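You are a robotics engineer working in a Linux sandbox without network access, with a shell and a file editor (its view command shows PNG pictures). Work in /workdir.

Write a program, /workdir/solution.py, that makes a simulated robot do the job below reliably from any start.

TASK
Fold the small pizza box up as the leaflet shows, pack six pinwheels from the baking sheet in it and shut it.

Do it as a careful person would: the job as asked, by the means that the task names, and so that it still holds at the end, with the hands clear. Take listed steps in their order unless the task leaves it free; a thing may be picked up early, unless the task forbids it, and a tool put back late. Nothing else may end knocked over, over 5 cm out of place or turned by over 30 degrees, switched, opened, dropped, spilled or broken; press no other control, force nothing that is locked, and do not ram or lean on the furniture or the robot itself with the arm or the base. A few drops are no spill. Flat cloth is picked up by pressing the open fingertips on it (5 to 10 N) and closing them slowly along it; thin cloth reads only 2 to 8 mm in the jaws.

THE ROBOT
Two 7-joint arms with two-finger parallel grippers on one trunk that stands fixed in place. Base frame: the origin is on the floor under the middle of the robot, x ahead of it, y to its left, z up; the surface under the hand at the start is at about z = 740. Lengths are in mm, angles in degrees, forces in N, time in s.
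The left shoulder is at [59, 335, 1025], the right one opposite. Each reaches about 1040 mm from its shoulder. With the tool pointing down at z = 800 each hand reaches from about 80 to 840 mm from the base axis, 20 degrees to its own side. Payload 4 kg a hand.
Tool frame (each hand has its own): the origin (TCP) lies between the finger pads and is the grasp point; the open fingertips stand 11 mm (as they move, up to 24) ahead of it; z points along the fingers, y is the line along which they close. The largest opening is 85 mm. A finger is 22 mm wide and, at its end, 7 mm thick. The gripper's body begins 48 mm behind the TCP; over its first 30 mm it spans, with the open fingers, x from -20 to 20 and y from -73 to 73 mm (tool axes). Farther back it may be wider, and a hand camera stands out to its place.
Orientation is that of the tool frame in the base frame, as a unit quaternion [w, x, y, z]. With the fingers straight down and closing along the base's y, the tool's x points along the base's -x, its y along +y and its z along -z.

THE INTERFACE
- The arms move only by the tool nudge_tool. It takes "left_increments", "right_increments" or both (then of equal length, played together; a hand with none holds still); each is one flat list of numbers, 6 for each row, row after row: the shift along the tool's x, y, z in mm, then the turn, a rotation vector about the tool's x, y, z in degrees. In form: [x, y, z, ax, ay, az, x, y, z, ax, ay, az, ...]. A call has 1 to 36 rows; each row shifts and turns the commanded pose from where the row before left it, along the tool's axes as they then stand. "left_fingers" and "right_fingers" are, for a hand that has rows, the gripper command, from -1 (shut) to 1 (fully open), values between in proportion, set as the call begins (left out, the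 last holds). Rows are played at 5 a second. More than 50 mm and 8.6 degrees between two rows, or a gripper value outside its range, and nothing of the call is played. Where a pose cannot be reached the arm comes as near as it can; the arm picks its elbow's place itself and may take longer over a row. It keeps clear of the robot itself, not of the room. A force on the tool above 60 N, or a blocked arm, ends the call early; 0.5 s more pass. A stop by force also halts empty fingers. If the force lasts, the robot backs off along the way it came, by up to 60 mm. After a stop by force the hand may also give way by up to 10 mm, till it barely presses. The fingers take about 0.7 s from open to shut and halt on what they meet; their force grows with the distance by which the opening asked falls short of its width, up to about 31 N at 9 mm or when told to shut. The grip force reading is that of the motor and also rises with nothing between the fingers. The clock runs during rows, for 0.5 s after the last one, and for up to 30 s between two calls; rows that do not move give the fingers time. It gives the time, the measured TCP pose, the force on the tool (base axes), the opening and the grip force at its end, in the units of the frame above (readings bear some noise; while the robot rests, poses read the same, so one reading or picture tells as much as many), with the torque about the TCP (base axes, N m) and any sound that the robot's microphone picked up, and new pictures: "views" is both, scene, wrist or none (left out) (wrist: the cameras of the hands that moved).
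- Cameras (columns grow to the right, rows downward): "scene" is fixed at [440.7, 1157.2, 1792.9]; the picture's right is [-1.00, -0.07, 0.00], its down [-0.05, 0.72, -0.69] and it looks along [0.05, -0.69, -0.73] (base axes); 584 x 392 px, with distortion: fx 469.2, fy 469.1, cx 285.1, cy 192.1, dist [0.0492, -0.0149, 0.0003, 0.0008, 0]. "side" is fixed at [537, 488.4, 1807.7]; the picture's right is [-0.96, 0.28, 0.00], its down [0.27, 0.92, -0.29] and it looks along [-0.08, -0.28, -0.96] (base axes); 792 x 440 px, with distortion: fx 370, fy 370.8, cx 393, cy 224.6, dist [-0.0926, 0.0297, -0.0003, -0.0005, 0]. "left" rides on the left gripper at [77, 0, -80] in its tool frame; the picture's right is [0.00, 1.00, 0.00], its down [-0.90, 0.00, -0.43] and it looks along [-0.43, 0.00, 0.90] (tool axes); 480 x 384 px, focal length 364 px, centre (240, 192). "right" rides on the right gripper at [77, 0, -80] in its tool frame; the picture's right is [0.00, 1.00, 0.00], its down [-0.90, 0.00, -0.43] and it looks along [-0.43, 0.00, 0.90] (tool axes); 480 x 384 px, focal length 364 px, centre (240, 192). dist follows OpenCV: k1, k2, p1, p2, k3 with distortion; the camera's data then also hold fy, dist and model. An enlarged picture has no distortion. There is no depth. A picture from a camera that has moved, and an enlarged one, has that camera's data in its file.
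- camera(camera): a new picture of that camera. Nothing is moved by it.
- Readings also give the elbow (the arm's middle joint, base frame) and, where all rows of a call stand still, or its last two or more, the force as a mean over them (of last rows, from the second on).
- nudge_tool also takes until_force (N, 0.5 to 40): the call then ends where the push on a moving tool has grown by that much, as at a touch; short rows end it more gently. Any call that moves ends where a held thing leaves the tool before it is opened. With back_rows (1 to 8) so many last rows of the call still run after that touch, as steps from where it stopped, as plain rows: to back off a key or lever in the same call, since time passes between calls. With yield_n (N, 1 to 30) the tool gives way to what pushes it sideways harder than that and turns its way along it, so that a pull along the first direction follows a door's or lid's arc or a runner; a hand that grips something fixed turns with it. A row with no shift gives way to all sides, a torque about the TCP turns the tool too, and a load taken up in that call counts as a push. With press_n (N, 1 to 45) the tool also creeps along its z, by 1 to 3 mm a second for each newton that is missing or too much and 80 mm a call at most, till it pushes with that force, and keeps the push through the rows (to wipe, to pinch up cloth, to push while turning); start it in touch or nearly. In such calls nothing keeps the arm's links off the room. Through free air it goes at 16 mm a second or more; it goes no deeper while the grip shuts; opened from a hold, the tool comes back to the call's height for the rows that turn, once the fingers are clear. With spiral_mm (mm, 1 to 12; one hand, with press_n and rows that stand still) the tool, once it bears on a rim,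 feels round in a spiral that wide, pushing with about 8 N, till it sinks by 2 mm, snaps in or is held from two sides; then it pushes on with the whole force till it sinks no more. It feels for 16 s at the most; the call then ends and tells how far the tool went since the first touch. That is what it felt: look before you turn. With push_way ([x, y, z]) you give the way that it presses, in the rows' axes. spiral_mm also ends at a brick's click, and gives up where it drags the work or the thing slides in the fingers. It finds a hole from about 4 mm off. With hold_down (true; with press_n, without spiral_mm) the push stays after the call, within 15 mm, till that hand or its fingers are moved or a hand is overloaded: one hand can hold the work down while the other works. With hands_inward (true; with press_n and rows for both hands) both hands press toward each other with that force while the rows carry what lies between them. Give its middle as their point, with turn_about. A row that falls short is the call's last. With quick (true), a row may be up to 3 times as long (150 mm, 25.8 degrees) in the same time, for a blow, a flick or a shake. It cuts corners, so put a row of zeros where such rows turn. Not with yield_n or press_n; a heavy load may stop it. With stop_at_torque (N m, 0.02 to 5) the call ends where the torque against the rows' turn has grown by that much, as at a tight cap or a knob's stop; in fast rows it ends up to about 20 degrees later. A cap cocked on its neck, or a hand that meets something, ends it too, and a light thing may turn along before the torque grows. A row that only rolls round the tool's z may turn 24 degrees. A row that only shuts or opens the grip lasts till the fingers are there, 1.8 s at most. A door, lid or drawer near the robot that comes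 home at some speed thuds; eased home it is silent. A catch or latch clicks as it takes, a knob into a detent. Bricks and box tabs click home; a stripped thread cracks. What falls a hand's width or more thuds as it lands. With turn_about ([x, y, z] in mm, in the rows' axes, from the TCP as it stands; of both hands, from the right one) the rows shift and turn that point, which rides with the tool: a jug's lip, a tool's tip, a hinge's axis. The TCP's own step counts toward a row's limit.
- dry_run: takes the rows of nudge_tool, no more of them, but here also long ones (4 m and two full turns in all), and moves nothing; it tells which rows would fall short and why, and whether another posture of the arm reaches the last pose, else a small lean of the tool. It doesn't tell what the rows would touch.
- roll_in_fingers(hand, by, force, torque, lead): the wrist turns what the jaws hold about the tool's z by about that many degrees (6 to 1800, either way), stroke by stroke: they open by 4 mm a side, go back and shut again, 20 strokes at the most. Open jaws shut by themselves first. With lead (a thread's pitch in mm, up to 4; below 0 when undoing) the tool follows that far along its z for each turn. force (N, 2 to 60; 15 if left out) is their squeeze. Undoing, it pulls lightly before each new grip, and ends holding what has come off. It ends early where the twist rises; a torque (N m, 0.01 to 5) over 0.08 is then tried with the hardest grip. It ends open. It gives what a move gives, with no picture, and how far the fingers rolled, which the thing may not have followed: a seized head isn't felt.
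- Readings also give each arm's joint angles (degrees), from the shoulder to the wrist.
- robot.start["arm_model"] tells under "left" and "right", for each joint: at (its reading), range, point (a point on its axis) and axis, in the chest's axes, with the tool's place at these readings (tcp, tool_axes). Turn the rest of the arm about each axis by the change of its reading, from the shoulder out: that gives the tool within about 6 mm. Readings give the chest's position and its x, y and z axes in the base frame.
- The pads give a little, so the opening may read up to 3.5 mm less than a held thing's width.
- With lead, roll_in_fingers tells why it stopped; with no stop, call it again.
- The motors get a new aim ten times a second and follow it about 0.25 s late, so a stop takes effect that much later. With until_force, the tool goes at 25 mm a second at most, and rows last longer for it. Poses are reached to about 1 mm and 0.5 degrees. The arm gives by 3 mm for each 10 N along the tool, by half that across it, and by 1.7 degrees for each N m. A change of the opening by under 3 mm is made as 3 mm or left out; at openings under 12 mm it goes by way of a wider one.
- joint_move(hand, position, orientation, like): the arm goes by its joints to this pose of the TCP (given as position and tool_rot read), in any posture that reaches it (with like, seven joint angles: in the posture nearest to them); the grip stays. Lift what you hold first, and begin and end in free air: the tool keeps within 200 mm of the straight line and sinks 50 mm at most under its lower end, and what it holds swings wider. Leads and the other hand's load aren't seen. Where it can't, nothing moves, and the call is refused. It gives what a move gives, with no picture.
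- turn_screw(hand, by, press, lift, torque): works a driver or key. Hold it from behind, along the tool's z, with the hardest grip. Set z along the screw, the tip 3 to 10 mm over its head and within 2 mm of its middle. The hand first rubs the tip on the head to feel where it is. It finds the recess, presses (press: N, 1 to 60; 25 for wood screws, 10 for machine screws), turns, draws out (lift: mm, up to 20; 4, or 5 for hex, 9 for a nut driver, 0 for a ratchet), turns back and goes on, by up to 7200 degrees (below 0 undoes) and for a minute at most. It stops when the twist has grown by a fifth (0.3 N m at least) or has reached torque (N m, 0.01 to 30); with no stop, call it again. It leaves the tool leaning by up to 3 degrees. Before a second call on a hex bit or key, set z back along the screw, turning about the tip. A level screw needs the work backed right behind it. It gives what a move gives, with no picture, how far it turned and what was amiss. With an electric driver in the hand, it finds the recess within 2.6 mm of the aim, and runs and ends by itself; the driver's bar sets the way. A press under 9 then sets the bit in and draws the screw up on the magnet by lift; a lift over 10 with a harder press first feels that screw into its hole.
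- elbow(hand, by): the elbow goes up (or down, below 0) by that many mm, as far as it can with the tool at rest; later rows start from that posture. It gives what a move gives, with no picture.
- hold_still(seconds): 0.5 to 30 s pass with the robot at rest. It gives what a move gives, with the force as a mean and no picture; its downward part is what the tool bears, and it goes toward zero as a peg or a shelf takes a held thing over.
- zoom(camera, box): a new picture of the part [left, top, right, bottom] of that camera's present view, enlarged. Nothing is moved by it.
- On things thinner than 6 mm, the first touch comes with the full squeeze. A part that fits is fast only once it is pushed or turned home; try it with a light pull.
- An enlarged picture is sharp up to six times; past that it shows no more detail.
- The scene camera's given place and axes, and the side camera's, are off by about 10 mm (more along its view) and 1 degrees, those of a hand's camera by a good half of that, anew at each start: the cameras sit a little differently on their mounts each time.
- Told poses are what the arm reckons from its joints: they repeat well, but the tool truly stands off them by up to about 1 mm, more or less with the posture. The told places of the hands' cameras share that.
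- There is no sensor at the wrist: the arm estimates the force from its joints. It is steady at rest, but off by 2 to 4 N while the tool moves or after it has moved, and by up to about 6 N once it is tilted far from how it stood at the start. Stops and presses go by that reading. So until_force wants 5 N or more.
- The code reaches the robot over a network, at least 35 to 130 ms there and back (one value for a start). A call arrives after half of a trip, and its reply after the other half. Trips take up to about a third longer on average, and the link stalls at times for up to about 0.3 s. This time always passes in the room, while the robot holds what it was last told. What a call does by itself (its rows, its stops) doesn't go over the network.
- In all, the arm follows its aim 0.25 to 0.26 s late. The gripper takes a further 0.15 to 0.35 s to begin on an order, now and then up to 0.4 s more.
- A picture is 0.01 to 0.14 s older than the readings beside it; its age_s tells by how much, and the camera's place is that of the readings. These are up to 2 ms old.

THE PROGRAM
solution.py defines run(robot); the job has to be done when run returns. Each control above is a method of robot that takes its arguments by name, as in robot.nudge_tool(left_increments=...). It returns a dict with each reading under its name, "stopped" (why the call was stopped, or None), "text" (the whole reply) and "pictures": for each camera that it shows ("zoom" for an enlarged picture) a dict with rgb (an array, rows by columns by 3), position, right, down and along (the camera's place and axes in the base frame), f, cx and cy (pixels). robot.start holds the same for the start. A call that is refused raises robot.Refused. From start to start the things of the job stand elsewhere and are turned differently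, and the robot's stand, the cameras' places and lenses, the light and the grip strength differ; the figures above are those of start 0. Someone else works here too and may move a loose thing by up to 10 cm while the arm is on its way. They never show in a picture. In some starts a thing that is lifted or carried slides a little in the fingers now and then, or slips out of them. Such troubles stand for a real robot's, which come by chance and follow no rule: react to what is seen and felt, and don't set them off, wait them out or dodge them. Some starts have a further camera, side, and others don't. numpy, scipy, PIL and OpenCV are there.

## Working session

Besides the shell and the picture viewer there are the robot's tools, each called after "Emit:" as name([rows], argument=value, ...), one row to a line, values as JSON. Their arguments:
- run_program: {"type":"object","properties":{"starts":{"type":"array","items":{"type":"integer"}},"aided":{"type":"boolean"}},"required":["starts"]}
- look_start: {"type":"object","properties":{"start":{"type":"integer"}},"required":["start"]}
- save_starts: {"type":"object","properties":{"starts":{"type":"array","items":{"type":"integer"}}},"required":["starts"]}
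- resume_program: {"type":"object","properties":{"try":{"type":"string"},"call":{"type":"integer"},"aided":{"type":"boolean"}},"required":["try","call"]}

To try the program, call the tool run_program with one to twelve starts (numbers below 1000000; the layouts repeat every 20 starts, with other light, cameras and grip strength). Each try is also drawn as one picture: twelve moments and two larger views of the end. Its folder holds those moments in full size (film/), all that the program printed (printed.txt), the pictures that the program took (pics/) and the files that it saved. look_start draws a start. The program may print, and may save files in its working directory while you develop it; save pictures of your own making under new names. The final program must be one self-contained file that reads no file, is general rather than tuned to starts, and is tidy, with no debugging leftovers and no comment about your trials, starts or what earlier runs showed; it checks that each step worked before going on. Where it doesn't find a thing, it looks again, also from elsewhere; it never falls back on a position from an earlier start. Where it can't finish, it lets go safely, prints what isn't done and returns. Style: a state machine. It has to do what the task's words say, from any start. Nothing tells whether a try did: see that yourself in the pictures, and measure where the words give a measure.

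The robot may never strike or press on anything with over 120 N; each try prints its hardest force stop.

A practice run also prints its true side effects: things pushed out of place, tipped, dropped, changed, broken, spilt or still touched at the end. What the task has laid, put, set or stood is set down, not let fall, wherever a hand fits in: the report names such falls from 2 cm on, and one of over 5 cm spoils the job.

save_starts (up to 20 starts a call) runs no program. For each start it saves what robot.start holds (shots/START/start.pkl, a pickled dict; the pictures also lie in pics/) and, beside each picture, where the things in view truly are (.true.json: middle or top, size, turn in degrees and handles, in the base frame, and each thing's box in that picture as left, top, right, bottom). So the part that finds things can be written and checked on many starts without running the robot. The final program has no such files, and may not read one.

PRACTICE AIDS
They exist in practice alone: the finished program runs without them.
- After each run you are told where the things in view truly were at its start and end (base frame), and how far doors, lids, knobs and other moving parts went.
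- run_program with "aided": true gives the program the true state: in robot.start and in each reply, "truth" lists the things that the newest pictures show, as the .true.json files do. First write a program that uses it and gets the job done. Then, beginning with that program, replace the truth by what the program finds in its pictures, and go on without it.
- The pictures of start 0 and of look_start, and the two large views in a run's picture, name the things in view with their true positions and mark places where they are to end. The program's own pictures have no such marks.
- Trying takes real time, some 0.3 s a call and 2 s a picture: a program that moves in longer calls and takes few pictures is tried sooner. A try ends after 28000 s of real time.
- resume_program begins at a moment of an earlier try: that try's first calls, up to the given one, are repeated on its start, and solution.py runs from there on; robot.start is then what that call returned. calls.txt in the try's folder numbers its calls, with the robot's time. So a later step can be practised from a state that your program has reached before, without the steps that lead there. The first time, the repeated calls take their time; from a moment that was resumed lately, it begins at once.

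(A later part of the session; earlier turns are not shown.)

Emit:
run_program(starts=[15400,26341,37282,48123,59064,60905,71846,82787,93628,14569], aided=false)

```text
start 15400: the program ran to its end; ended at 1013 s after 578 calls; force stops 0; side effects: none; picture: runs/089_start15400/film.png
truly, at the start (base frame, mm): small pizza box middle [429.0, 259.0, 741.0], turned 9.0 degrees; pinwheel middle [538.0, -51.0, 755.0], turned 8.0 degrees; small pizza box inside top [429.0, 261.0, 743.0], turned 9.0 degrees; pinwheel middle [683.0, -154.0, 755.0], turned 129.0 degrees; pinwheel middle [614.0, -191.0, 755.0], turned 73.0 degrees; pinwheel middle [645.0, -84.0, 755.0], turned 19.0 degrees; pinwheel middle [607.0, -14.0, 755.0], turned 126.0 degrees; pinwheel middle [576.0, -121.0, 755.0], turned -148.0 degrees; small pizza box right side middle [549.0, 277.0, 741.0], turned to 0.0 degrees (shut 90.0, open 0.0); small pizza box front wall middle [448.0, 134.0, 741.0], turned to -0.0 degrees (shut 90.0, open 0.0); small pizza box right front ear middle [568.0, 151.0, 741.0], turned to -0.0 degrees (shut 90.0, open 0.0); small pizza box wall top middle [453.0, 107.0, 741.0], turned to -0.0 degrees (shut 90.0, open 0.0); small pizza box inner wall middle [457.0, 79.0, 741.0], turned to 0.0 degrees (shut 90.0, open 0.0); baking sheet middle [611.0, -103.0, 744.0], turned 28.0 degrees; small pizza box right back ear middle [530.0, 402.0, 741.0], turned to 0.0 degrees (shut 90.0, open 0.0); small pizza box back wall middle [410.0, 384.0, 741.0], turned to -0.0 degrees (shut 90.0, open 0.0)
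truly, at the end (base frame, mm): small pizza box middle [463.0, 123.0, 741.0], turned -2.0 degrees; pinwheel middle [518.0, 157.0, 754.0], turned 8.0 degrees; small pizza box inside top [463.0, 125.0, 743.0], turned -2.0 degrees; pinwheel middle [463.0, 161.0, 754.0], turned 126.0 degrees; pinwheel middle [406.0, 162.0, 754.0], turned 20.0 degrees; pinwheel middle [515.0, 88.0, 754.0], turned -147.0 degrees; pinwheel middle [461.0, 92.0, 754.0], turned 128.0 degrees; pinwheel middle [403.0, 92.0, 754.0], turned 76.0 degrees; small pizza box wall top middle [459.0, 25.0, 791.0], turned to 87.4 degrees (shut 90.0, open 0.0); small pizza box front wall middle [459.0, 22.0, 766.0], turned to 89.4 degrees (shut 90.0, open 0.0); small pizza box inner wall middle [459.0, 29.0, 767.0], turned to 91.8 degrees (shut 90.0, open 0.0); small pizza box left front ear middle [391.0, 28.0, 766.0], turned to 89.6 degrees (shut 90.0, open 0.0); baking sheet middle [611.0, -103.0, 744.0], turned 28.0 degrees; small pizza box lid flap middle [459.0, 32.0, 764.0], turned to 88.5 degrees (shut 90.0, open 0.0); small pizza box right front ear middle [526.0, 22.0, 766.0], turned to 89.6 degrees (shut 90.0, open 0.0); small pizza box back wall middle [467.0, 225.0, 766.0], turned to 90.0 degrees (shut 90.0, open 0.0)
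truly, parts that move: small pizza box right side turns from 90 (shut) to 0 (open) degrees: 0 at the start, 0 to 141.7 on the way, 89.4 at the end; small pizza box front wall turns from 90 (shut) to 0 (open) degrees: -0 at the start, -0.1 to 90.6 on the way, 89.4 at the end; small pizza box right front ear turns from 90 (shut) to 0 (open) degrees: -0 at the start, -15 to 134.5 on the way, 89.6 at the end; small pizza box wall top turns from 90 (shut) to 0 (open) degrees: -0 at the start, -0 to 98.9 on the way, 87.4 at the end; small pizza box inner wall turns from 90 (shut) to 0 (open) degrees: 0 at the start, -0.2 to 110.7 on the way, 91.8 at the end; small pizza box right back ear turns from 90 (shut) to 0 (open) degrees: 0 at the start, -15 to 151.3 on the way, 89.6 at the end; small pizza box back wall turns from 90 (shut) to 0 (open) degrees: -0 at the start, -0 to 90.5 on the way, 90 at the end; small pizza box left side turns from 90 (shut) to 0 (open) degrees: 0 at the start, 0 to 140.6 on the way, 89.4 at the end
The box is folded, packed with six pinwheels and shut.

start 26341: the program ran to its end; ended at 984 s after 567 calls; force stops 0; side effects: none; picture: runs/089_start26341/film.png
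truly, at the start (base frame, mm): small pizza box middle [393.0, 225.0, 741.0], turned -10.0 degrees; pinwheel middle [458.0, -251.0, 755.0], turned 144.0 degrees; small pizza box inside top [394.0, 226.0, 743.0], turned -10.0 degrees; pinwheel middle [501.0, -97.0, 755.0], turned -151.0 degrees; pinwheel middle [404.0, -153.0, 755.0], turned 155.0 degrees; pinwheel middle [480.0, -174.0, 755.0], turned -12.0 degrees; pinwheel middle [426.0, -76.0, 755.0], turned -95.0 degrees; pinwheel middle [383.0, -230.0, 755.0], turned -98.0 degrees; baking sheet middle [442.0, -163.0, 744.0], turned 164.0 degrees; pizza box leaflet middle [698.0, 222.0, 873.0], turned -94.0 degrees; small pizza box right side middle [513.0, 203.0, 741.0], turned to 0.0 degrees (shut 90.0, open 0.0); small pizza box right front ear middle [490.0, 78.0, 741.0], turned to -0.0 degrees (shut 90.0, open 0.0); small pizza box right back ear middle [535.0, 327.0, 741.0], turned to 0.0 degrees (shut 90.0, open 0.0); small pizza box front wall middle [371.0, 100.0, 741.0], turned to -0.0 degrees (shut 90.0, open 0.0); small pizza box wall top middle [366.0, 73.0, 741.0], turned to -0.0 degrees (shut 90.0, open 0.0); small pizza box back wall middle [416.0, 349.0, 741.0], turned to -0.0 degrees (shut 90.0, open 0.0)
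truly, at the end (base frame, mm): small pizza box middle [402.0, 131.0, 741.0], turned -2.0 degrees; pinwheel middle [456.0, 170.0, 754.0], turned -94.0 degrees; small pizza box inside top [402.0, 133.0, 743.0], turned -2.0 degrees; pinwheel middle [400.0, 172.0, 754.0], turned -150.0 degrees; pinwheel middle [344.0, 173.0, 754.0], turned 155.0 degrees; pinwheel middle [454.0, 101.0, 754.0], turned -11.0 degrees; pinwheel middle [397.0, 103.0, 754.0], turned -97.0 degrees; pinwheel middle [344.0, 104.0, 754.0], turned 145.0 degrees; baking sheet middle [442.0, -163.0, 744.0], turned 164.0 degrees; small pizza box wall top middle [399.0, 33.0, 791.0], turned to 87.2 degrees (shut 90.0, open 0.0); small pizza box front wall middle [399.0, 29.0, 766.0], turned to 89.4 degrees (shut 90.0, open 0.0); small pizza box inner wall middle [399.0, 37.0, 767.0], turned to 92.0 degrees (shut 90.0, open 0.0); small pizza box left front ear middle [332.0, 35.0, 766.0], turned to 89.6 degrees (shut 90.0, open 0.0); small pizza box lid flap middle [399.0, 40.0, 765.0], turned to 88.5 degrees (shut 90.0, open 0.0); small pizza box right front ear middle [466.0, 31.0, 766.0], turned to 89.6 degrees (shut 90.0, open 0.0); small pizza box back wall middle [404.0, 233.0, 766.0], turned to 90.0 degrees (shut 90.0, open 0.0)
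truly, parts that move: small pizza box right side turns from 90 (shut) to 0 (open) degrees: 0 at the start, 0 to 142.3 on the way, 89.3 at the end; small pizza box right front ear turns from 90 (shut) to 0 (open) degrees: -0 at the start, -17.2 to 135.7 on the way, 89.6 at the end; small pizza box right back ear turns from 90 (shut) to 0 (open) degrees: 0 at the start, -17.2 to 147.6 on the way, 89.6 at the end; small pizza box front wall turns from 90 (shut) to 0 (open) degrees: -0 at the start, -0.1 to 90.6 on the way, 89.4 at the end; small pizza box wall top turns from 90 (shut) to 0 (open) degrees: -0 at the start, -0 to 99.5 on the way, 87.2 at the end; small pizza box back wall turns from 90 (shut) to 0 (open) degrees: -0 at the start, -0 to 90.3 on the way, 90 at the end; small pizza box inner wall turns from 90 (shut) to 0 (open) degrees: 0 at the start, 0 to 112.7 on the way, 92 at the end; small pizza box left front ear turns from 90 (shut) to 0 (open) degrees: -0 at the start, -13.5 to 139.1 on the way, 89.6 at the end
The box is folded, packed with six pinwheels and shut.

start 37282: the program ran to its end; ended at 952 s after 449 calls; force stops 3, the hardest at 62 N; side effects: none; picture: runs/089_start37282/film.png
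truly, at the start (base frame, mm): small pizza box middle [546.0, 216.0, 741.0], turned 30.0 degrees; pinwheel middle [683.0, -251.0, 755.0], turned -59.0 degrees; small pizza box inside top [545.0, 218.0, 743.0], turned 30.0 degrees; pinwheel middle [724.0, -146.0, 755.0], turned 27.0 degrees; pinwheel middle [693.0, -73.0, 755.0], turned -112.0 degrees; pinwheel middle [652.0, -177.0, 755.0], turned -167.0 degrees; pinwheel middle [621.0, -103.0, 755.0], turned -56.0 degrees; pinwheel middle [755.0, -220.0, 755.0], turned -178.0 degrees; small pizza box left side middle [441.0, 156.0, 741.0], turned to 0.0 degrees (shut 90.0, open 0.0); small pizza box left front ear middle [504.0, 46.0, 741.0], turned to 0.0 degrees (shut 90.0, open 0.0); small pizza box left back ear middle [379.0, 266.0, 741.0], turned to 0.0 degrees (shut 90.0, open 0.0); small pizza box front wall middle [608.0, 107.0, 741.0], turned to -0.0 degrees (shut 90.0, open 0.0); small pizza box wall top middle [622.0, 82.0, 741.0], turned to -0.0 degrees (shut 90.0, open 0.0); small pizza box inner wall middle [636.0, 59.0, 741.0], turned to -0.0 degrees (shut 90.0, open 0.0); small pizza box back wall middle [484.0, 326.0, 741.0], turned to -0.0 degrees (shut 90.0, open 0.0); small pizza box right side middle [651.0, 276.0, 741.0], turned to 0.0 degrees (shut 90.0, open 0.0)
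truly, at the end (base frame, mm): small pizza box middle [565.0, 165.0, 742.0], turned -9.0 degrees; pinwheel middle [694.0, -278.0, 755.0], turned -56.0 degrees; small pizza box inside top [566.0, 167.0, 743.0], turned -9.0 degrees; pinwheel middle [729.0, -172.0, 755.0], turned 30.0 degrees; pinwheel middle [694.0, -100.0, 755.0], turned -109.0 degrees; pinwheel middle [659.0, -206.0, 755.0], turned -164.0 degrees; pinwheel middle [624.0, -134.0, 755.0], turned -53.0 degrees; pinwheel middle [764.0, -244.0, 755.0], turned -174.0 degrees; small pizza box right front ear middle [623.0, 54.0, 772.0], turned to 84.4 degrees (shut 90.0, open 0.0); small pizza box left front ear middle [478.0, 77.0, 772.0], turned to 85.6 degrees (shut 90.0, open 0.0); small pizza box right side middle [666.0, 150.0, 766.0], turned to 77.0 degrees (shut 90.0, open 0.0); small pizza box wall top middle [543.0, 18.0, 755.0], turned to 81.9 degrees (shut 90.0, open 0.0); small pizza box inner wall middle [546.0, 42.0, 754.0], turned to 96.8 degrees (shut 90.0, open 0.0); small pizza box right back ear middle [686.0, 274.0, 765.0], turned to -0.6 degrees (shut 90.0, open 0.0); small pizza box front wall middle [546.0, 41.0, 747.0], turned to 12.2 degrees (shut 90.0, open 0.0); small pizza box left side middle [465.0, 181.0, 766.0], turned to 77.4 degrees (shut 90.0, open 0.0)
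truly, parts that move: small pizza box left side turns from 90 (shut) to 0 (open) degrees: 0 at the start, 0 to 142.7 on the way, 77.4 at the end; small pizza box left front ear turns from 90 (shut) to 0 (open) degrees: 0 at the start, -18.5 to 137.9 on the way, 85.6 at the end; small pizza box left back ear turns from 90 (shut) to 0 (open) degrees: 0 at the start, -18.5 to 0.1 on the way, -6.6 at the end; small pizza box front wall turns from 90 (shut) to 0 (open) degrees: -0 at the start, -0.1 to 90.9 on the way, 12.2 at the end; small pizza box wall top turns from 90 (shut) to 0 (open) degrees: -0 at the start, -0 to 101.9 on the way, 81.9 at the end; small pizza box inner wall turns from 90 (shut) to 0 (open) degrees: -0 at the start, -0.3 to 119.3 on the way, 96.8 at the end; small pizza box back wall turns from 90 (shut) to 0 (open) degrees: -0 at the start, -0 to 0.1 on the way, 0 at the end; small pizza box right side turns from 90 (shut) to 0 (open) degrees: 0 at the start, 0 to 139.3 on the way, 77 at the end
place_blank: the blank does not go where it is pushed
lock_front_wall: stopped in row 9 (right hand): the force on the tool passed its limit at 62 N (the readings are from after the stop); the commanded pose is now the measured one
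lock_front_wall: stopped in row 9 (right hand): the force on the tool passed its limit at 61 N (the readings are from after the stop); the commanded pose is now the measured one
lock_front_wall: stopped in row 9 (right hand): the force on the tool passed its limit at 60 N (the readings are from after the stop); the commanded pose is now the measured one
Not done: lift front wall and the steps after it.

start 48123: the program ran to its end; ended at 1074 s after 635 calls; force stops 0; side effects: none; picture: runs/089_start48123/film.png
truly, at the start (base frame, mm): small pizza box middle [400.0, 273.0, 741.0], turned 16.0 degrees; pinwheel middle [489.0, -175.0, 755.0], turned 118.0 degrees; small pizza box inside top [399.0, 275.0, 743.0], turned 16.0 degrees; pinwheel middle [465.0, -99.0, 755.0], turned 8.0 degrees; pinwheel middle [442.0, -22.0, 755.0], turned 115.0 degrees; pinwheel middle [414.0, -198.0, 755.0], turned 62.0 degrees; pinwheel middle [367.0, -45.0, 755.0], turned -3.0 degrees; pinwheel middle [391.0, -122.0, 755.0], turned -159.0 degrees; small pizza box right front ear middle [551.0, 183.0, 741.0], turned to -0.0 degrees (shut 90.0, open 0.0); small pizza box front wall middle [434.0, 152.0, 741.0], turned to -0.0 degrees (shut 90.0, open 0.0); small pizza box wall top middle [441.0, 125.0, 741.0], turned to -0.0 degrees (shut 90.0, open 0.0); small pizza box right side middle [516.0, 306.0, 741.0], turned to 0.0 degrees (shut 90.0, open 0.0); small pizza box inner wall middle [449.0, 99.0, 741.0], turned to 0.0 degrees (shut 90.0, open 0.0); baking sheet middle [428.0, -110.0, 744.0], turned 17.0 degrees; pizza box leaflet middle [766.0, 277.0, 873.0], turned -71.0 degrees; small pizza box left front ear middle [318.0, 118.0, 741.0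], turned to -0.0 degrees (shut 90.0, open 0.0)
truly, at the end (base frame, mm): small pizza box middle [429.0, 159.0, 741.0], turned 5.0 degrees; pinwheel middle [479.0, 201.0, 754.0], turned 118.0 degrees; small pizza box inside top [429.0, 160.0, 743.0], turned 5.0 degrees; pinwheel middle [423.0, 197.0, 754.0], turned -3.0 degrees; pinwheel middle [368.0, 191.0, 754.0], turned 6.0 degrees; pinwheel middle [484.0, 134.0, 754.0], turned -159.0 degrees; pinwheel middle [428.0, 128.0, 754.0], turned 118.0 degrees; pinwheel middle [374.0, 124.0, 754.0], turned 61.0 degrees; baking sheet middle [428.0, -110.0, 744.0], turned 17.0 degrees; small pizza box wall top middle [438.0, 61.0, 791.0], turned to 87.9 degrees (shut 90.0, open 0.0); small pizza box front wall middle [439.0, 57.0, 766.0], turned to 89.4 degrees (shut 90.0, open 0.0); small pizza box inner wall middle [438.0, 64.0, 767.0], turned to 91.3 degrees (shut 90.0, open 0.0); small pizza box left front ear middle [371.0, 54.0, 766.0], turned to 89.6 degrees (shut 90.0, open 0.0); small pizza box lid flap middle [438.0, 68.0, 765.0], turned to 88.6 degrees (shut 90.0, open 0.0); small pizza box right front ear middle [506.0, 67.0, 766.0], turned to 89.6 degrees (shut 90.0, open 0.0); small pizza box back wall middle [419.0, 260.0, 766.0], turned to 90.1 degrees (shut 90.0, open 0.0)
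truly, parts that move: small pizza box right front ear turns from 90 (shut) to 0 (open) degrees: -0 at the start, -13 to 134.7 on the way, 89.6 at the end; small pizza box front wall turns from 90 (shut) to 0 (open) degrees: -0 at the start, -0 to 90.6 on the way, 89.4 at the end; small pizza box wall top turns from 90 (shut) to 0 (open) degrees: -0 at the start, -0 to 100.2 on the way, 87.9 at the end; small pizza box right side turns from 90 (shut) to 0 (open) degrees: 0 at the start, 0 to 140.8 on the way, 89.1 at the end; small pizza box inner wall turns from 90 (shut) to 0 (open) degrees: 0 at the start, -0.5 to 110 on the way, 91.3 at the end; small pizza box left front ear turns from 90 (shut) to 0 (open) degrees: -0 at the start, -19.7 to 136.2 on the way, 89.6 at the end; small pizza box left side turns from 90 (shut) to 0 (open) degrees: 0 at the start, 0 to 143.2 on the way, 89.4 at the end; small pizza box back wall turns from 90 (shut) to 0 (open) degrees: -0 at the start, -0 to 90.5 on the way, 90.1 at the end
The box is folded, packed with six pinwheels and shut.

start 59064: the program ran to its end; ended at 1020 s after 584 calls; force stops 0; side effects: none; picture: runs/089_start59064/film.png
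truly, at the start (base frame, mm): small pizza box middle [378.0, 111.0, 741.0], turned -3.0 degrees; pinwheel middle [485.0, -287.0, 755.0], turned -52.0 degrees; small pizza box inside top [378.0, 112.0, 743.0], turned -3.0 degrees; pinwheel middle [430.0, -346.0, 755.0], turned 58.0 degrees; pinwheel middle [427.0, -235.0, 755.0], turned 142.0 degrees; pinwheel middle [539.0, -228.0, 755.0], turned 55.0 degrees; pinwheel middle [373.0, -294.0, 755.0], turned 2.0 degrees; pinwheel middle [481.0, -176.0, 755.0], turned -63.0 degrees; small pizza box front wall middle [370.0, -15.0, 741.0], turned to -0.0 degrees (shut 90.0, open 0.0); small pizza box wall top middle [369.0, -43.0, 741.0], turned to -0.0 degrees (shut 90.0, open 0.0); small pizza box inner wall middle [367.0, -71.0, 741.0], turned to 0.0 degrees (shut 90.0, open 0.0); small pizza box right front ear middle [491.0, -23.0, 741.0], turned to -0.0 degrees (shut 90.0, open 0.0); small pizza box left front ear middle [250.0, -10.0, 741.0], turned to -0.0 degrees (shut 90.0, open 0.0); small pizza box right side middle [499.0, 104.0, 741.0], turned to 0.0 degrees (shut 90.0, open 0.0); small pizza box left side middle [257.0, 118.0, 741.0], turned to 0.0 degrees (shut 90.0, open 0.0); baking sheet middle [456.0, -261.0, 744.0], turned -42.0 degrees
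truly, at the end (base frame, mm): small pizza box middle [458.0, 120.0, 741.0], turned -2.0 degrees; pinwheel middle [515.0, 157.0, 754.0], turned -63.0 degrees; small pizza box inside top [458.0, 121.0, 743.0], turned -2.0 degrees; pinwheel middle [458.0, 158.0, 754.0], turned 54.0 degrees; pinwheel middle [404.0, 162.0, 754.0], turned 141.0 degrees; pinwheel middle [511.0, 88.0, 754.0], turned -54.0 degrees; pinwheel middle [455.0, 90.0, 754.0], turned 1.0 degrees; pinwheel middle [403.0, 92.0, 754.0], turned 58.0 degrees; baking sheet middle [456.0, -261.0, 744.0], turned -42.0 degrees; small pizza box wall top middle [454.0, 21.0, 791.0], turned to 89.8 degrees (shut 90.0, open 0.0); small pizza box front wall middle [454.0, 18.0, 766.0], turned to 89.4 degrees (shut 90.0, open 0.0); small pizza box left front ear middle [387.0, 24.0, 766.0], turned to 89.6 degrees (shut 90.0, open 0.0); small pizza box inner wall middle [454.0, 25.0, 766.0], turned to 89.4 degrees (shut 90.0, open 0.0); small pizza box lid flap middle [455.0, 28.0, 765.0], turned to 88.5 degrees (shut 90.0, open 0.0); small pizza box right front ear middle [522.0, 19.0, 766.0], turned to 89.6 degrees (shut 90.0, open 0.0); small pizza box back wall middle [461.0, 221.0, 766.0], turned to 89.8 degrees (shut 90.0, open 0.0)
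truly, parts that move: small pizza box front wall turns from 90 (shut) to 0 (open) degrees: -0 at the start, -0.1 to 90.6 on the way, 89.4 at the end; small pizza box wall top turns from 90 (shut) to 0 (open) degrees: -0 at the start, -0 to 98.1 on the way, 89.8 at the end; small pizza box inner wall turns from 90 (shut) to 0 (open) degrees: 0 at the start, -1 to 109.5 on the way, 89.4 at the end; small pizza box right front ear turns from 90 (shut) to 0 (open) degrees: -0 at the start, -8.5 to 135.1 on the way, 89.6 at the end; small pizza box left front ear turns from 90 (shut) to 0 (open) degrees: -0 at the start, -13.6 to 137 on the way, 89.6 at the end; small pizza box right side turns from 90 (shut) to 0 (open) degrees: 0 at the start, 0 to 138.6 on the way, 89.2 at the end; small pizza box left side turns from 90 (shut) to 0 (open) degrees: 0 at the start, 0 to 141.1 on the way, 89.3 at the end; small pizza box right back ear turns from 90 (shut) to 0 (open) degrees: 0 at the start, -8.5 to 145.7 on the way, 89.6 at the end
The box is folded, packed with six pinwheels and shut.

start 60905: the program ran to its end; ended at 1027 s after 591 calls; force stops 0; side effects: none; picture: runs/089_start60905/film.png
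truly, at the start (base frame, mm): small pizza box middle [393.0, 239.0, 741.0], turned 10.0 degrees; pinwheel middle [494.0, -196.0, 755.0], turned -129.0 degrees; small pizza box inside top [393.0, 240.0, 743.0], turned 10.0 degrees; pinwheel middle [664.0, -143.0, 755.0], turned 178.0 degrees; pinwheel middle [548.0, -253.0, 755.0], turned 113.0 degrees; pinwheel middle [610.0, -86.0, 755.0], turned -126.0 degrees; pinwheel middle [552.0, -141.0, 755.0], turned 124.0 degrees; pinwheel middle [606.0, -198.0, 755.0], turned -43.0 degrees; small pizza box right front ear middle [535.0, 135.0, 741.0], turned to -0.0 degrees (shut 90.0, open 0.0); small pizza box right side middle [512.0, 260.0, 741.0], turned to 0.0 degrees (shut 90.0, open 0.0); small pizza box front wall middle [415.0, 114.0, 741.0], turned to -0.0 degrees (shut 90.0, open 0.0); small pizza box wall top middle [420.0, 87.0, 741.0], turned to -0.0 degrees (shut 90.0, open 0.0); baking sheet middle [579.0, -170.0, 744.0], turned 133.0 degrees; small pizza box inner wall middle [425.0, 60.0, 741.0], turned to 0.0 degrees (shut 90.0, open 0.0); pizza box leaflet middle [764.0, 282.0, 873.0], turned -87.0 degrees; small pizza box left front ear middle [296.0, 92.0, 741.0], turned to -0.0 degrees (shut 90.0, open 0.0)
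truly, at the end (base frame, mm): small pizza box middle [449.0, 116.0, 741.0], turned 2.0 degrees; pinwheel middle [500.0, 158.0, 754.0], turned 124.0 degrees; small pizza box inside top [449.0, 118.0, 743.0], turned 2.0 degrees; pinwheel middle [446.0, 156.0, 754.0], turned 24.0 degrees; pinwheel middle [390.0, 153.0, 754.0], turned 179.0 degrees; pinwheel middle [503.0, 89.0, 754.0], turned -128.0 degrees; pinwheel middle [447.0, 85.0, 754.0], turned -43.0 degrees; pinwheel middle [393.0, 85.0, 754.0], turned 112.0 degrees; baking sheet middle [579.0, -170.0, 744.0], turned 133.0 degrees; small pizza box wall top middle [452.0, 18.0, 791.0], turned to 87.1 degrees (shut 90.0, open 0.0); small pizza box front wall middle [452.0, 14.0, 766.0], turned to 89.4 degrees (shut 90.0, open 0.0); small pizza box inner wall middle [452.0, 22.0, 767.0], turned to 92.0 degrees (shut 90.0, open 0.0); small pizza box left front ear middle [384.0, 16.0, 766.0], turned to 89.6 degrees (shut 90.0, open 0.0); small pizza box lid flap middle [451.0, 25.0, 765.0], turned to 88.4 degrees (shut 90.0, open 0.0); small pizza box right front ear middle [519.0, 20.0, 766.0], turned to 89.6 degrees (shut 90.0, open 0.0); small pizza box back wall middle [446.0, 218.0, 766.0], turned to 89.9 degrees (shut 90.0, open 0.0)
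truly, parts that move: small pizza box right front ear turns from 90 (shut) to 0 (open) degrees: -0 at the start, -17 to 133.3 on the way, 89.6 at the end; small pizza box right side turns from 90 (shut) to 0 (open) degrees: 0 at the start, 0 to 142.2 on the way, 89.3 at the end; small pizza box front wall turns from 90 (shut) to 0 (open) degrees: -0 at the start, -0.1 to 90.6 on the way, 89.4 at the end; small pizza box wall top turns from 90 (shut) to 0 (open) degrees: -0 at the start, -0 to 99.3 on the way, 87.1 at the end; small pizza box inner wall turns from 90 (shut) to 0 (open) degrees: 0 at the start, -0.1 to 111.1 on the way, 92 at the end; small pizza box left front ear turns from 90 (shut) to 0 (open) degrees: -0 at the start, -13.7 to 139 on the way, 89.6 at the end; small pizza box right back ear turns from 90 (shut) to 0 (open) degrees: 0 at the start, -17 to 146.9 on the way, 89.6 at the end; small pizza box left side turns from 90 (shut) to 0 (open) degrees: 0 at the start, 0 to 141.1 on the way, 89.4 at the end
The box is folded, packed with six pinwheels and shut.

start 71846: the program ran to its end; ended at 1012 s after 568 calls; force stops 0; side effects: none; picture: runs/089_start71846/film.png
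truly, at the start (base frame, mm): small pizza box middle [376.0, 48.0, 741.0], turned 1.0 degrees; pinwheel middle [476.0, -429.0, 755.0], turned -42.0 degrees; small pizza box inside top [376.0, 50.0, 743.0], turned 1.0 degrees; pinwheel middle [373.0, -307.0, 755.0], turned -39.0 degrees; pinwheel middle [535.0, -379.0, 755.0], turned -161.0 degrees; pinwheel middle [484.0, -318.0, 755.0], turned 44.0 degrees; pinwheel middle [424.0, -368.0, 755.0], turned -150.0 degrees; pinwheel middle [432.0, -257.0, 755.0], turned -95.0 degrees; small pizza box front wall middle [378.0, -78.0, 741.0], turned to -0.0 degrees (shut 90.0, open 0.0); small pizza box wall top middle [379.0, -106.0, 741.0], turned to -0.0 degrees (shut 90.0, open 0.0); small pizza box inner wall middle [379.0, -134.0, 741.0], turned to 0.0 degrees (shut 90.0, open 0.0); small pizza box left front ear middle [257.0, -82.0, 741.0], turned to -0.0 degrees (shut 90.0, open 0.0); small pizza box right front ear middle [499.0, -77.0, 741.0], turned to -0.0 degrees (shut 90.0, open 0.0); small pizza box left side middle [255.0, 46.0, 741.0], turned to 0.0 degrees (shut 90.0, open 0.0); small pizza box right side middle [497.0, 50.0, 741.0], turned to 0.0 degrees (shut 90.0, open 0.0); baking sheet middle [454.0, -343.0, 744.0], turned -140.0 degrees
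truly, at the end (base frame, mm): small pizza box middle [452.0, 114.0, 741.0], turned 2.0 degrees; pinwheel middle [505.0, 155.0, 754.0], turned -96.0 degrees; small pizza box inside top [452.0, 116.0, 743.0], turned 2.0 degrees; pinwheel middle [452.0, 154.0, 754.0], turned -40.0 degrees; pinwheel middle [394.0, 153.0, 754.0], turned 44.0 degrees; pinwheel middle [506.0, 86.0, 754.0], turned -151.0 degrees; pinwheel middle [450.0, 84.0, 754.0], turned -161.0 degrees; pinwheel middle [398.0, 85.0, 754.0], turned -43.0 degrees; baking sheet middle [454.0, -343.0, 744.0], turned -140.0 degrees; small pizza box wall top middle [455.0, 16.0, 791.0], turned to 87.7 degrees (shut 90.0, open 0.0); small pizza box front wall middle [455.0, 13.0, 766.0], turned to 89.4 degrees (shut 90.0, open 0.0); small pizza box inner wall middle [455.0, 20.0, 767.0], turned to 91.5 degrees (shut 90.0, open 0.0); small pizza box left front ear middle [388.0, 14.0, 766.0], turned to 89.6 degrees (shut 90.0, open 0.0); small pizza box lid flap middle [455.0, 23.0, 765.0], turned to 88.2 degrees (shut 90.0, open 0.0); small pizza box right front ear middle [523.0, 18.0, 766.0], turned to 89.6 degrees (shut 90.0, open 0.0); small pizza box back wall middle [449.0, 216.0, 766.0], turned to 89.7 degrees (shut 90.0, open 0.0)
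truly, parts that move: small pizza box front wall turns from 90 (shut) to 0 (open) degrees: -0 at the start, -0.1 to 90.6 on the way, 89.4 at the end; small pizza box wall top turns from 90 (shut) to 0 (open) degrees: -0 at the start, -0 to 102 on the way, 87.7 at the end; small pizza box inner wall turns from 90 (shut) to 0 (open) degrees: 0 at the start, 0 to 113.6 on the way, 91.5 at the end; small pizza box left front ear turns from 90 (shut) to 0 (open) degrees: -0 at the start, -19.1 to 136.9 on the way, 89.6 at the end; small pizza box right front ear turns from 90 (shut) to 0 (open) degrees: -0 at the start, -11.1 to 135.5 on the way, 89.6 at the end; small pizza box left side turns from 90 (shut) to 0 (open) degrees: 0 at the start, 0 to 143 on the way, 89.4 at the end; small pizza box right side turns from 90 (shut) to 0 (open) degrees: 0 at the start, 0 to 139.9 on the way, 89.3 at the end; small pizza box right back ear turns from 90 (shut) to 0 (open) degrees: 0 at the start, -11.1 to 148.9 on the way, 89.6 at the end
The box is folded, packed with six pinwheels and shut.

start 82787: the program ran to its end; ended at 974 s after 556 calls; force stops 0; side effects: none; picture: runs/089_start82787/film.png
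truly, at the start (base frame, mm): small pizza box middle [453.0, 176.0, 741.0], turned 0.0 degrees; pinwheel middle [374.0, -187.0, 755.0], turned 144.0 degrees; small pizza box inside top [453.0, 178.0, 743.0], turned 0.0 degrees; pinwheel middle [408.0, -294.0, 755.0], turned 133.0 degrees; pinwheel middle [480.0, -151.0, 755.0], turned -162.0 degrees; pinwheel middle [444.0, -222.0, 755.0], turned -23.0 degrees; pinwheel middle [338.0, -259.0, 755.0], turned -109.0 degrees; pinwheel middle [410.0, -116.0, 755.0], turned -106.0 degrees; small pizza box right side middle [575.0, 176.0, 741.0], turned to 0.0 degrees (shut 90.0, open 0.0); small pizza box right front ear middle [574.0, 48.0, 741.0], turned to -0.0 degrees (shut 90.0, open 0.0); small pizza box front wall middle [453.0, 50.0, 741.0], turned to -0.0 degrees (shut 90.0, open 0.0); small pizza box right back ear middle [575.0, 301.0, 741.0], turned to 0.0 degrees (shut 90.0, open 0.0); small pizza box wall top middle [452.0, 22.0, 741.0], turned to -0.0 degrees (shut 90.0, open 0.0); small pizza box back wall middle [454.0, 303.0, 741.0], turned to -0.0 degrees (shut 90.0, open 0.0); pizza box leaflet middle [775.0, 113.0, 873.0], turned -94.0 degrees; small pizza box inner wall middle [452.0, -5.0, 741.0], turned to 0.0 degrees (shut 90.0, open 0.0)
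truly, at the end (base frame, mm): small pizza box middle [455.0, 116.0, 741.0], turned 0.0 degrees; pinwheel middle [509.0, 156.0, 754.0], turned -105.0 degrees; small pizza box inside top [455.0, 118.0, 743.0], turned 0.0 degrees; pinwheel middle [455.0, 157.0, 754.0], turned -162.0 degrees; pinwheel middle [399.0, 155.0, 754.0], turned 144.0 degrees; pinwheel middle [510.0, 88.0, 754.0], turned -24.0 degrees; pinwheel middle [455.0, 87.0, 754.0], turned -109.0 degrees; pinwheel middle [400.0, 87.0, 754.0], turned 132.0 degrees; baking sheet middle [409.0, -205.0, 744.0], turned 153.0 degrees; small pizza box wall top middle [456.0, 17.0, 791.0], turned to 87.6 degrees (shut 90.0, open 0.0); small pizza box front wall middle [456.0, 14.0, 766.0], turned to 89.4 degrees (shut 90.0, open 0.0); small pizza box left front ear middle [388.0, 17.0, 766.0], turned to 89.6 degrees (shut 90.0, open 0.0); small pizza box inner wall middle [456.0, 21.0, 767.0], turned to 91.5 degrees (shut 90.0, open 0.0); small pizza box lid flap middle [456.0, 25.0, 765.0], turned to 88.5 degrees (shut 90.0, open 0.0); small pizza box right front ear middle [523.0, 18.0, 766.0], turned to 89.6 degrees (shut 90.0, open 0.0); small pizza box back wall middle [454.0, 218.0, 766.0], turned to 90.0 degrees (shut 90.0, open 0.0)
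truly, parts that move: small pizza box right side turns from 90 (shut) to 0 (open) degrees: 0 at the start, 0 to 140.2 on the way, 89.3 at the end; small pizza box right front ear turns from 90 (shut) to 0 (open) degrees: -0 at the start, -11.9 to 135 on the way, 89.6 at the end; small pizza box front wall turns from 90 (shut) to 0 (open) degrees: -0 at the start, -0.1 to 90.6 on the way, 89.4 at the end; small pizza box right back ear turns from 90 (shut) to 0 (open) degrees: 0 at the start, -11.8 to 146.8 on the way, 89.6 at the end; small pizza box wall top turns from 90 (shut) to 0 (open) degrees: -0 at the start, -0 to 101.1 on the way, 87.6 at the end; small pizza box back wall turns from 90 (shut) to 0 (open) degrees: -0 at the start, -0 to 90.4 on the way, 90 at the end; small pizza box inner wall turns from 90 (shut) to 0 (open) degrees: 0 at the start, -0.3 to 111.2 on the way, 91.5 at the end; small pizza box left side turns from 90 (shut) to 0 (open) degrees: 0 at the start, 0 to 142 on the way, 89.4 at the end
The box is folded, packed with six pinwheels and shut.

start 93628: the program ran to its end; ended at 1003 s after 569 calls; force stops 0; side effects: none; picture: runs/089_start93628/film.png
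truly, at the start (base frame, mm): small pizza box middle [402.0, 193.0, 741.0], turned -13.0 degrees; pinwheel middle [485.0, -168.0, 755.0], turned 67.0 degrees; small pizza box inside top [403.0, 195.0, 743.0], turned -13.0 degrees; pinwheel middle [450.0, -238.0, 755.0], turned -126.0 degrees; pinwheel middle [379.0, -203.0, 755.0], turned -16.0 degrees; pinwheel middle [414.0, -133.0, 755.0], turned -72.0 degrees; pinwheel middle [522.0, -274.0, 755.0], turned -19.0 degrees; pinwheel middle [557.0, -204.0, 755.0], turned -137.0 degrees; small pizza box right front ear middle [492.0, 42.0, 741.0], turned to -0.0 degrees (shut 90.0, open 0.0); small pizza box right side middle [521.0, 166.0, 741.0], turned to 0.0 degrees (shut 90.0, open 0.0); pizza box leaflet middle [751.0, 184.0, 873.0], turned -103.0 degrees; small pizza box front wall middle [374.0, 70.0, 741.0], turned to -0.0 degrees (shut 90.0, open 0.0); small pizza box wall top middle [368.0, 43.0, 741.0], turned to -0.0 degrees (shut 90.0, open 0.0); baking sheet middle [468.0, -203.0, 744.0], turned -116.0 degrees; small pizza box inner wall middle [362.0, 16.0, 741.0], turned to 0.0 degrees (shut 90.0, open 0.0); small pizza box right back ear middle [548.0, 289.0, 741.0], turned to 0.0 degrees (shut 90.0, open 0.0)
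truly, at the end (base frame, mm): small pizza box middle [417.0, 117.0, 741.0], turned -5.0 degrees; pinwheel middle [475.0, 152.0, 754.0], turned -73.0 degrees; small pizza box inside top [418.0, 119.0, 743.0], turned -5.0 degrees; pinwheel middle [418.0, 156.0, 754.0], turned 67.0 degrees; pinwheel middle [364.0, 161.0, 754.0], turned -137.0 degrees; pinwheel middle [469.0, 83.0, 754.0], turned -16.0 degrees; pinwheel middle [413.0, 88.0, 754.0], turned -128.0 degrees; pinwheel middle [360.0, 93.0, 754.0], turned -20.0 degrees; baking sheet middle [468.0, -203.0, 744.0], turned -116.0 degrees; small pizza box wall top middle [409.0, 19.0, 791.0], turned to 87.0 degrees (shut 90.0, open 0.0); small pizza box front wall middle [409.0, 16.0, 766.0], turned to 89.4 degrees (shut 90.0, open 0.0); small pizza box inner wall middle [409.0, 23.0, 767.0], turned to 92.1 degrees (shut 90.0, open 0.0); small pizza box left front ear middle [342.0, 25.0, 766.0], turned to 89.6 degrees (shut 90.0, open 0.0); small pizza box lid flap middle [409.0, 26.0, 765.0], turned to 89.0 degrees (shut 90.0, open 0.0); small pizza box right front ear middle [476.0, 13.0, 766.0], turned to 89.6 degrees (shut 90.0, open 0.0); small pizza box back wall middle [426.0, 218.0, 766.0], turned to 90.2 degrees (shut 90.0, open 0.0)
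truly, parts that move: small pizza box right front ear turns from 90 (shut) to 0 (open) degrees: -0 at the start, -13.7 to 135 on the way, 89.6 at the end; small pizza box right side turns from 90 (shut) to 0 (open) degrees: 0 at the start, 0 to 141.1 on the way, 89.2 at the end; small pizza box front wall turns from 90 (shut) to 0 (open) degrees: -0 at the start, -0.1 to 90.6 on the way, 89.4 at the end; small pizza box wall top turns from 90 (shut) to 0 (open) degrees: -0 at the start, -0 to 98.2 on the way, 87 at the end; small pizza box inner wall turns from 90 (shut) to 0 (open) degrees: 0 at the start, -1 to 110.2 on the way, 92.1 at the end; small pizza box right back ear turns from 90 (shut) to 0 (open) degrees: 0 at the start, -13.6 to 146.8 on the way, 89.7 at the end; small pizza box back wall turns from 90 (shut) to 0 (open) degrees: -0 at the start, -0 to 90.5 on the way, 90.2 at the end; small pizza box left front ear turns from 90 (shut) to 0 (open) degrees: -0 at the start, -11.7 to 137.4 on the way, 89.6 at the end
The box is folded, packed with six pinwheels and shut.

start 14569: the program ran to its end; ended at 1058 s after 589 calls; force stops 0; side effects: none; picture: runs/089_start14569/film.png
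truly, at the start (base frame, mm): small pizza box middle [456.0, 140.0, 741.0], turned -16.0 degrees; pinwheel middle [471.0, -337.0, 755.0], turned -76.0 degrees; small pizza box inside top [457.0, 141.0, 743.0], turned -16.0 degrees; pinwheel middle [512.0, -233.0, 755.0], turned -87.0 degrees; pinwheel middle [366.0, -298.0, 755.0], turned -21.0 degrees; pinwheel middle [439.0, -265.0, 755.0], turned 118.0 degrees; pinwheel middle [544.0, -304.0, 755.0], turned 32.0 degrees; pinwheel middle [397.0, -369.0, 755.0], turned 35.0 degrees; small pizza box right side middle [573.0, 106.0, 741.0], turned to 0.0 degrees (shut 90.0, open 0.0); pizza box leaflet middle [750.0, 77.0, 873.0], turned -106.0 degrees; small pizza box right front ear middle [537.0, -16.0, 741.0], turned to -0.0 degrees (shut 90.0, open 0.0); small pizza box front wall middle [421.0, 18.0, 741.0], turned to -0.0 degrees (shut 90.0, open 0.0); small pizza box wall top middle [414.0, -8.0, 741.0], turned to -0.0 degrees (shut 90.0, open 0.0); small pizza box right back ear middle [607.0, 227.0, 741.0], turned to 0.0 degrees (shut 90.0, open 0.0); small pizza box inner wall middle [406.0, -35.0, 741.0], turned to 0.0 degrees (shut 90.0, open 0.0); small pizza box back wall middle [491.0, 261.0, 741.0], turned to -0.0 degrees (shut 90.0, open 0.0)
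truly, at the end (base frame, mm): small pizza box middle [436.0, 115.0, 741.0], turned -2.0 degrees; pinwheel middle [491.0, 151.0, 754.0], turned -87.0 degrees; small pizza box inside top [436.0, 116.0, 743.0], turned -2.0 degrees; pinwheel middle [431.0, 152.0, 754.0], turned 118.0 degrees; pinwheel middle [379.0, 155.0, 754.0], turned -22.0 degrees; pinwheel middle [486.0, 83.0, 754.0], turned 31.0 degrees; pinwheel middle [429.0, 83.0, 754.0], turned -77.0 degrees; pinwheel middle [376.0, 85.0, 754.0], turned 32.0 degrees; baking sheet middle [455.0, -301.0, 744.0], turned -66.0 degrees; small pizza box wall top middle [433.0, 16.0, 791.0], turned to 89.6 degrees (shut 90.0, open 0.0); small pizza box front wall middle [432.0, 13.0, 766.0], turned to 89.4 degrees (shut 90.0, open 0.0); small pizza box left front ear middle [365.0, 18.0, 766.0], turned to 89.6 degrees (shut 90.0, open 0.0); small pizza box inner wall middle [433.0, 20.0, 766.0], turned to 89.6 degrees (shut 90.0, open 0.0); small pizza box lid flap middle [433.0, 23.0, 764.0], turned to 88.6 degrees (shut 90.0, open 0.0); small pizza box right front ear middle [500.0, 14.0, 766.0], turned to 89.6 degrees (shut 90.0, open 0.0); small pizza box back wall middle [439.0, 216.0, 766.0], turned to 90.3 degrees (shut 90.0, open 0.0)
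truly, parts that move: small pizza box right side turns from 90 (shut) to 0 (open) degrees: 0 at the start, 0 to 141.2 on the way, 89.4 at the end; small pizza box right front ear turns from 90 (shut) to 0 (open) degrees: -0 at the start, -13.9 to 135.7 on the way, 89.6 at the end; small pizza box front wall turns from 90 (shut) to 0 (open) degrees: -0 at the start, -0 to 90.6 on the way, 89.4 at the end; small pizza box wall top turns from 90 (shut) to 0 (open) degrees: -0 at the start, -0 to 98.6 on the way, 89.6 at the end; small pizza box right back ear turns from 90 (shut) to 0 (open) degrees: 0 at the start, -13.9 to 148.9 on the way, 89.8 at the end; small pizza box inner wall turns from 90 (shut) to 0 (open) degrees: 0 at the start, -0.2 to 110 on the way, 89.6 at the end; small pizza box back wall turns from 90 (shut) to 0 (open) degrees: -0 at the start, -0 to 90.5 on the way, 90.3 at the end; small pizza box left side turns from 90 (shut) to 0 (open) degrees: 0 at the start, 0 to 142.6 on the way, 89.4 at the end
The box is folded, packed with six pinwheels and shut.
```

View /workdir/runs/089_start37282/film.png

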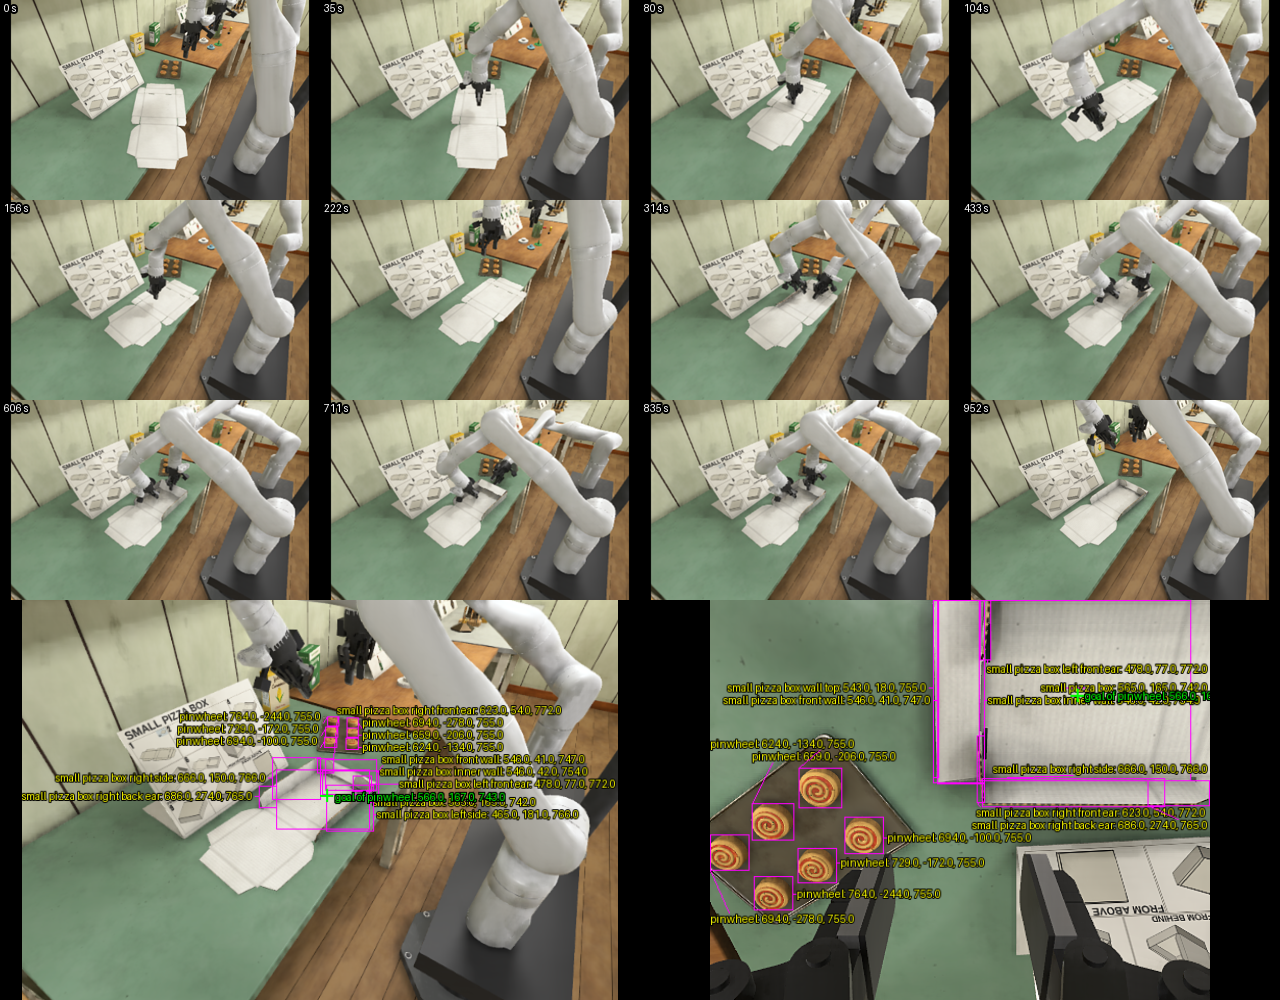

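```bash
cd /workdir; md5sum solution.py; ls runs/089_start37282 | head; ls runs/089_start37282/pics | grep png | tr '\n' ' '; echo; cut -c1-150 runs/089_start37282/calls.txt | head -30; ls -d runs/*_start{2,22,42,102,122,5042} 2>/dev/null
```

```text
c84007bafb43c834b47afe7995d8a342  solution.py
calls.txt
film
film.png
pics
printed.txt
solution.py
000_left.png 000_right.png 000_scene.png 000_side.png 006_left.png 010_left.png 014_left.png 017_left.png 021_left.png 025_left.png 028_left.png 040_left.png 053_left.png 064_left.png 076_left.png 087_left.png 098_left.png 109_left.png 127_left.png 131_left.png 134_left.png 145_left.png 155_left.png 159_right.png 163_right.png 166_right.png 175_left.png 189_left.png 200_left.png 211_right.png 224_right.png 237_right.png 249_right.png 252_right.png 265_right.png 268_right.png 281_right.png 284_right.png 287_right.png 301_right.png 305_right.png 315_right.png 319_right.png 332_right.png 335_right.png 373_left.png 376_left.png 385_right.png 388_right.png 426_left.png 429_left.png 438_right.png 441_right.png 479_left.png 482_left.png 490_right.png 493_right.png 
1 2.4 s joint_move
2 3.7 s joint_move
3 5.1 s nudge_tool
4 5.9 s nudge_tool
5 5.9 s camera
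6 10.1 s nudge_tool
7 10.9 s nudge_tool
8 11.0 s camera
9 15.6 s nudge_tool
10 16.4 s nudge_tool
11 16.5 s camera
12 19.5 s nudge_tool
13 20.3 s nudge_tool
14 20.4 s camera
15 23.4 s nudge_tool
16 24.2 s nudge_tool
17 24.2 s camera
18 27.7 s nudge_tool
19 28.4 s nudge_tool
20 28.5 s camera
21 32.0 s nudge_tool
22 32.8 s nudge_tool
23 32.8 s camera
24 35.0 s nudge_tool
25 36.0 s nudge_tool
26 38.8 s nudge_tool
27 44.0 s nudge_tool
28 45.4 s nudge_tool
29 46.6 s nudge_tool
30 48.3 s nudge_tool
runs/063_start2
runs/067_start2
runs/068_start2
runs/084_start102
runs/086_start122
runs/088_start5042
```

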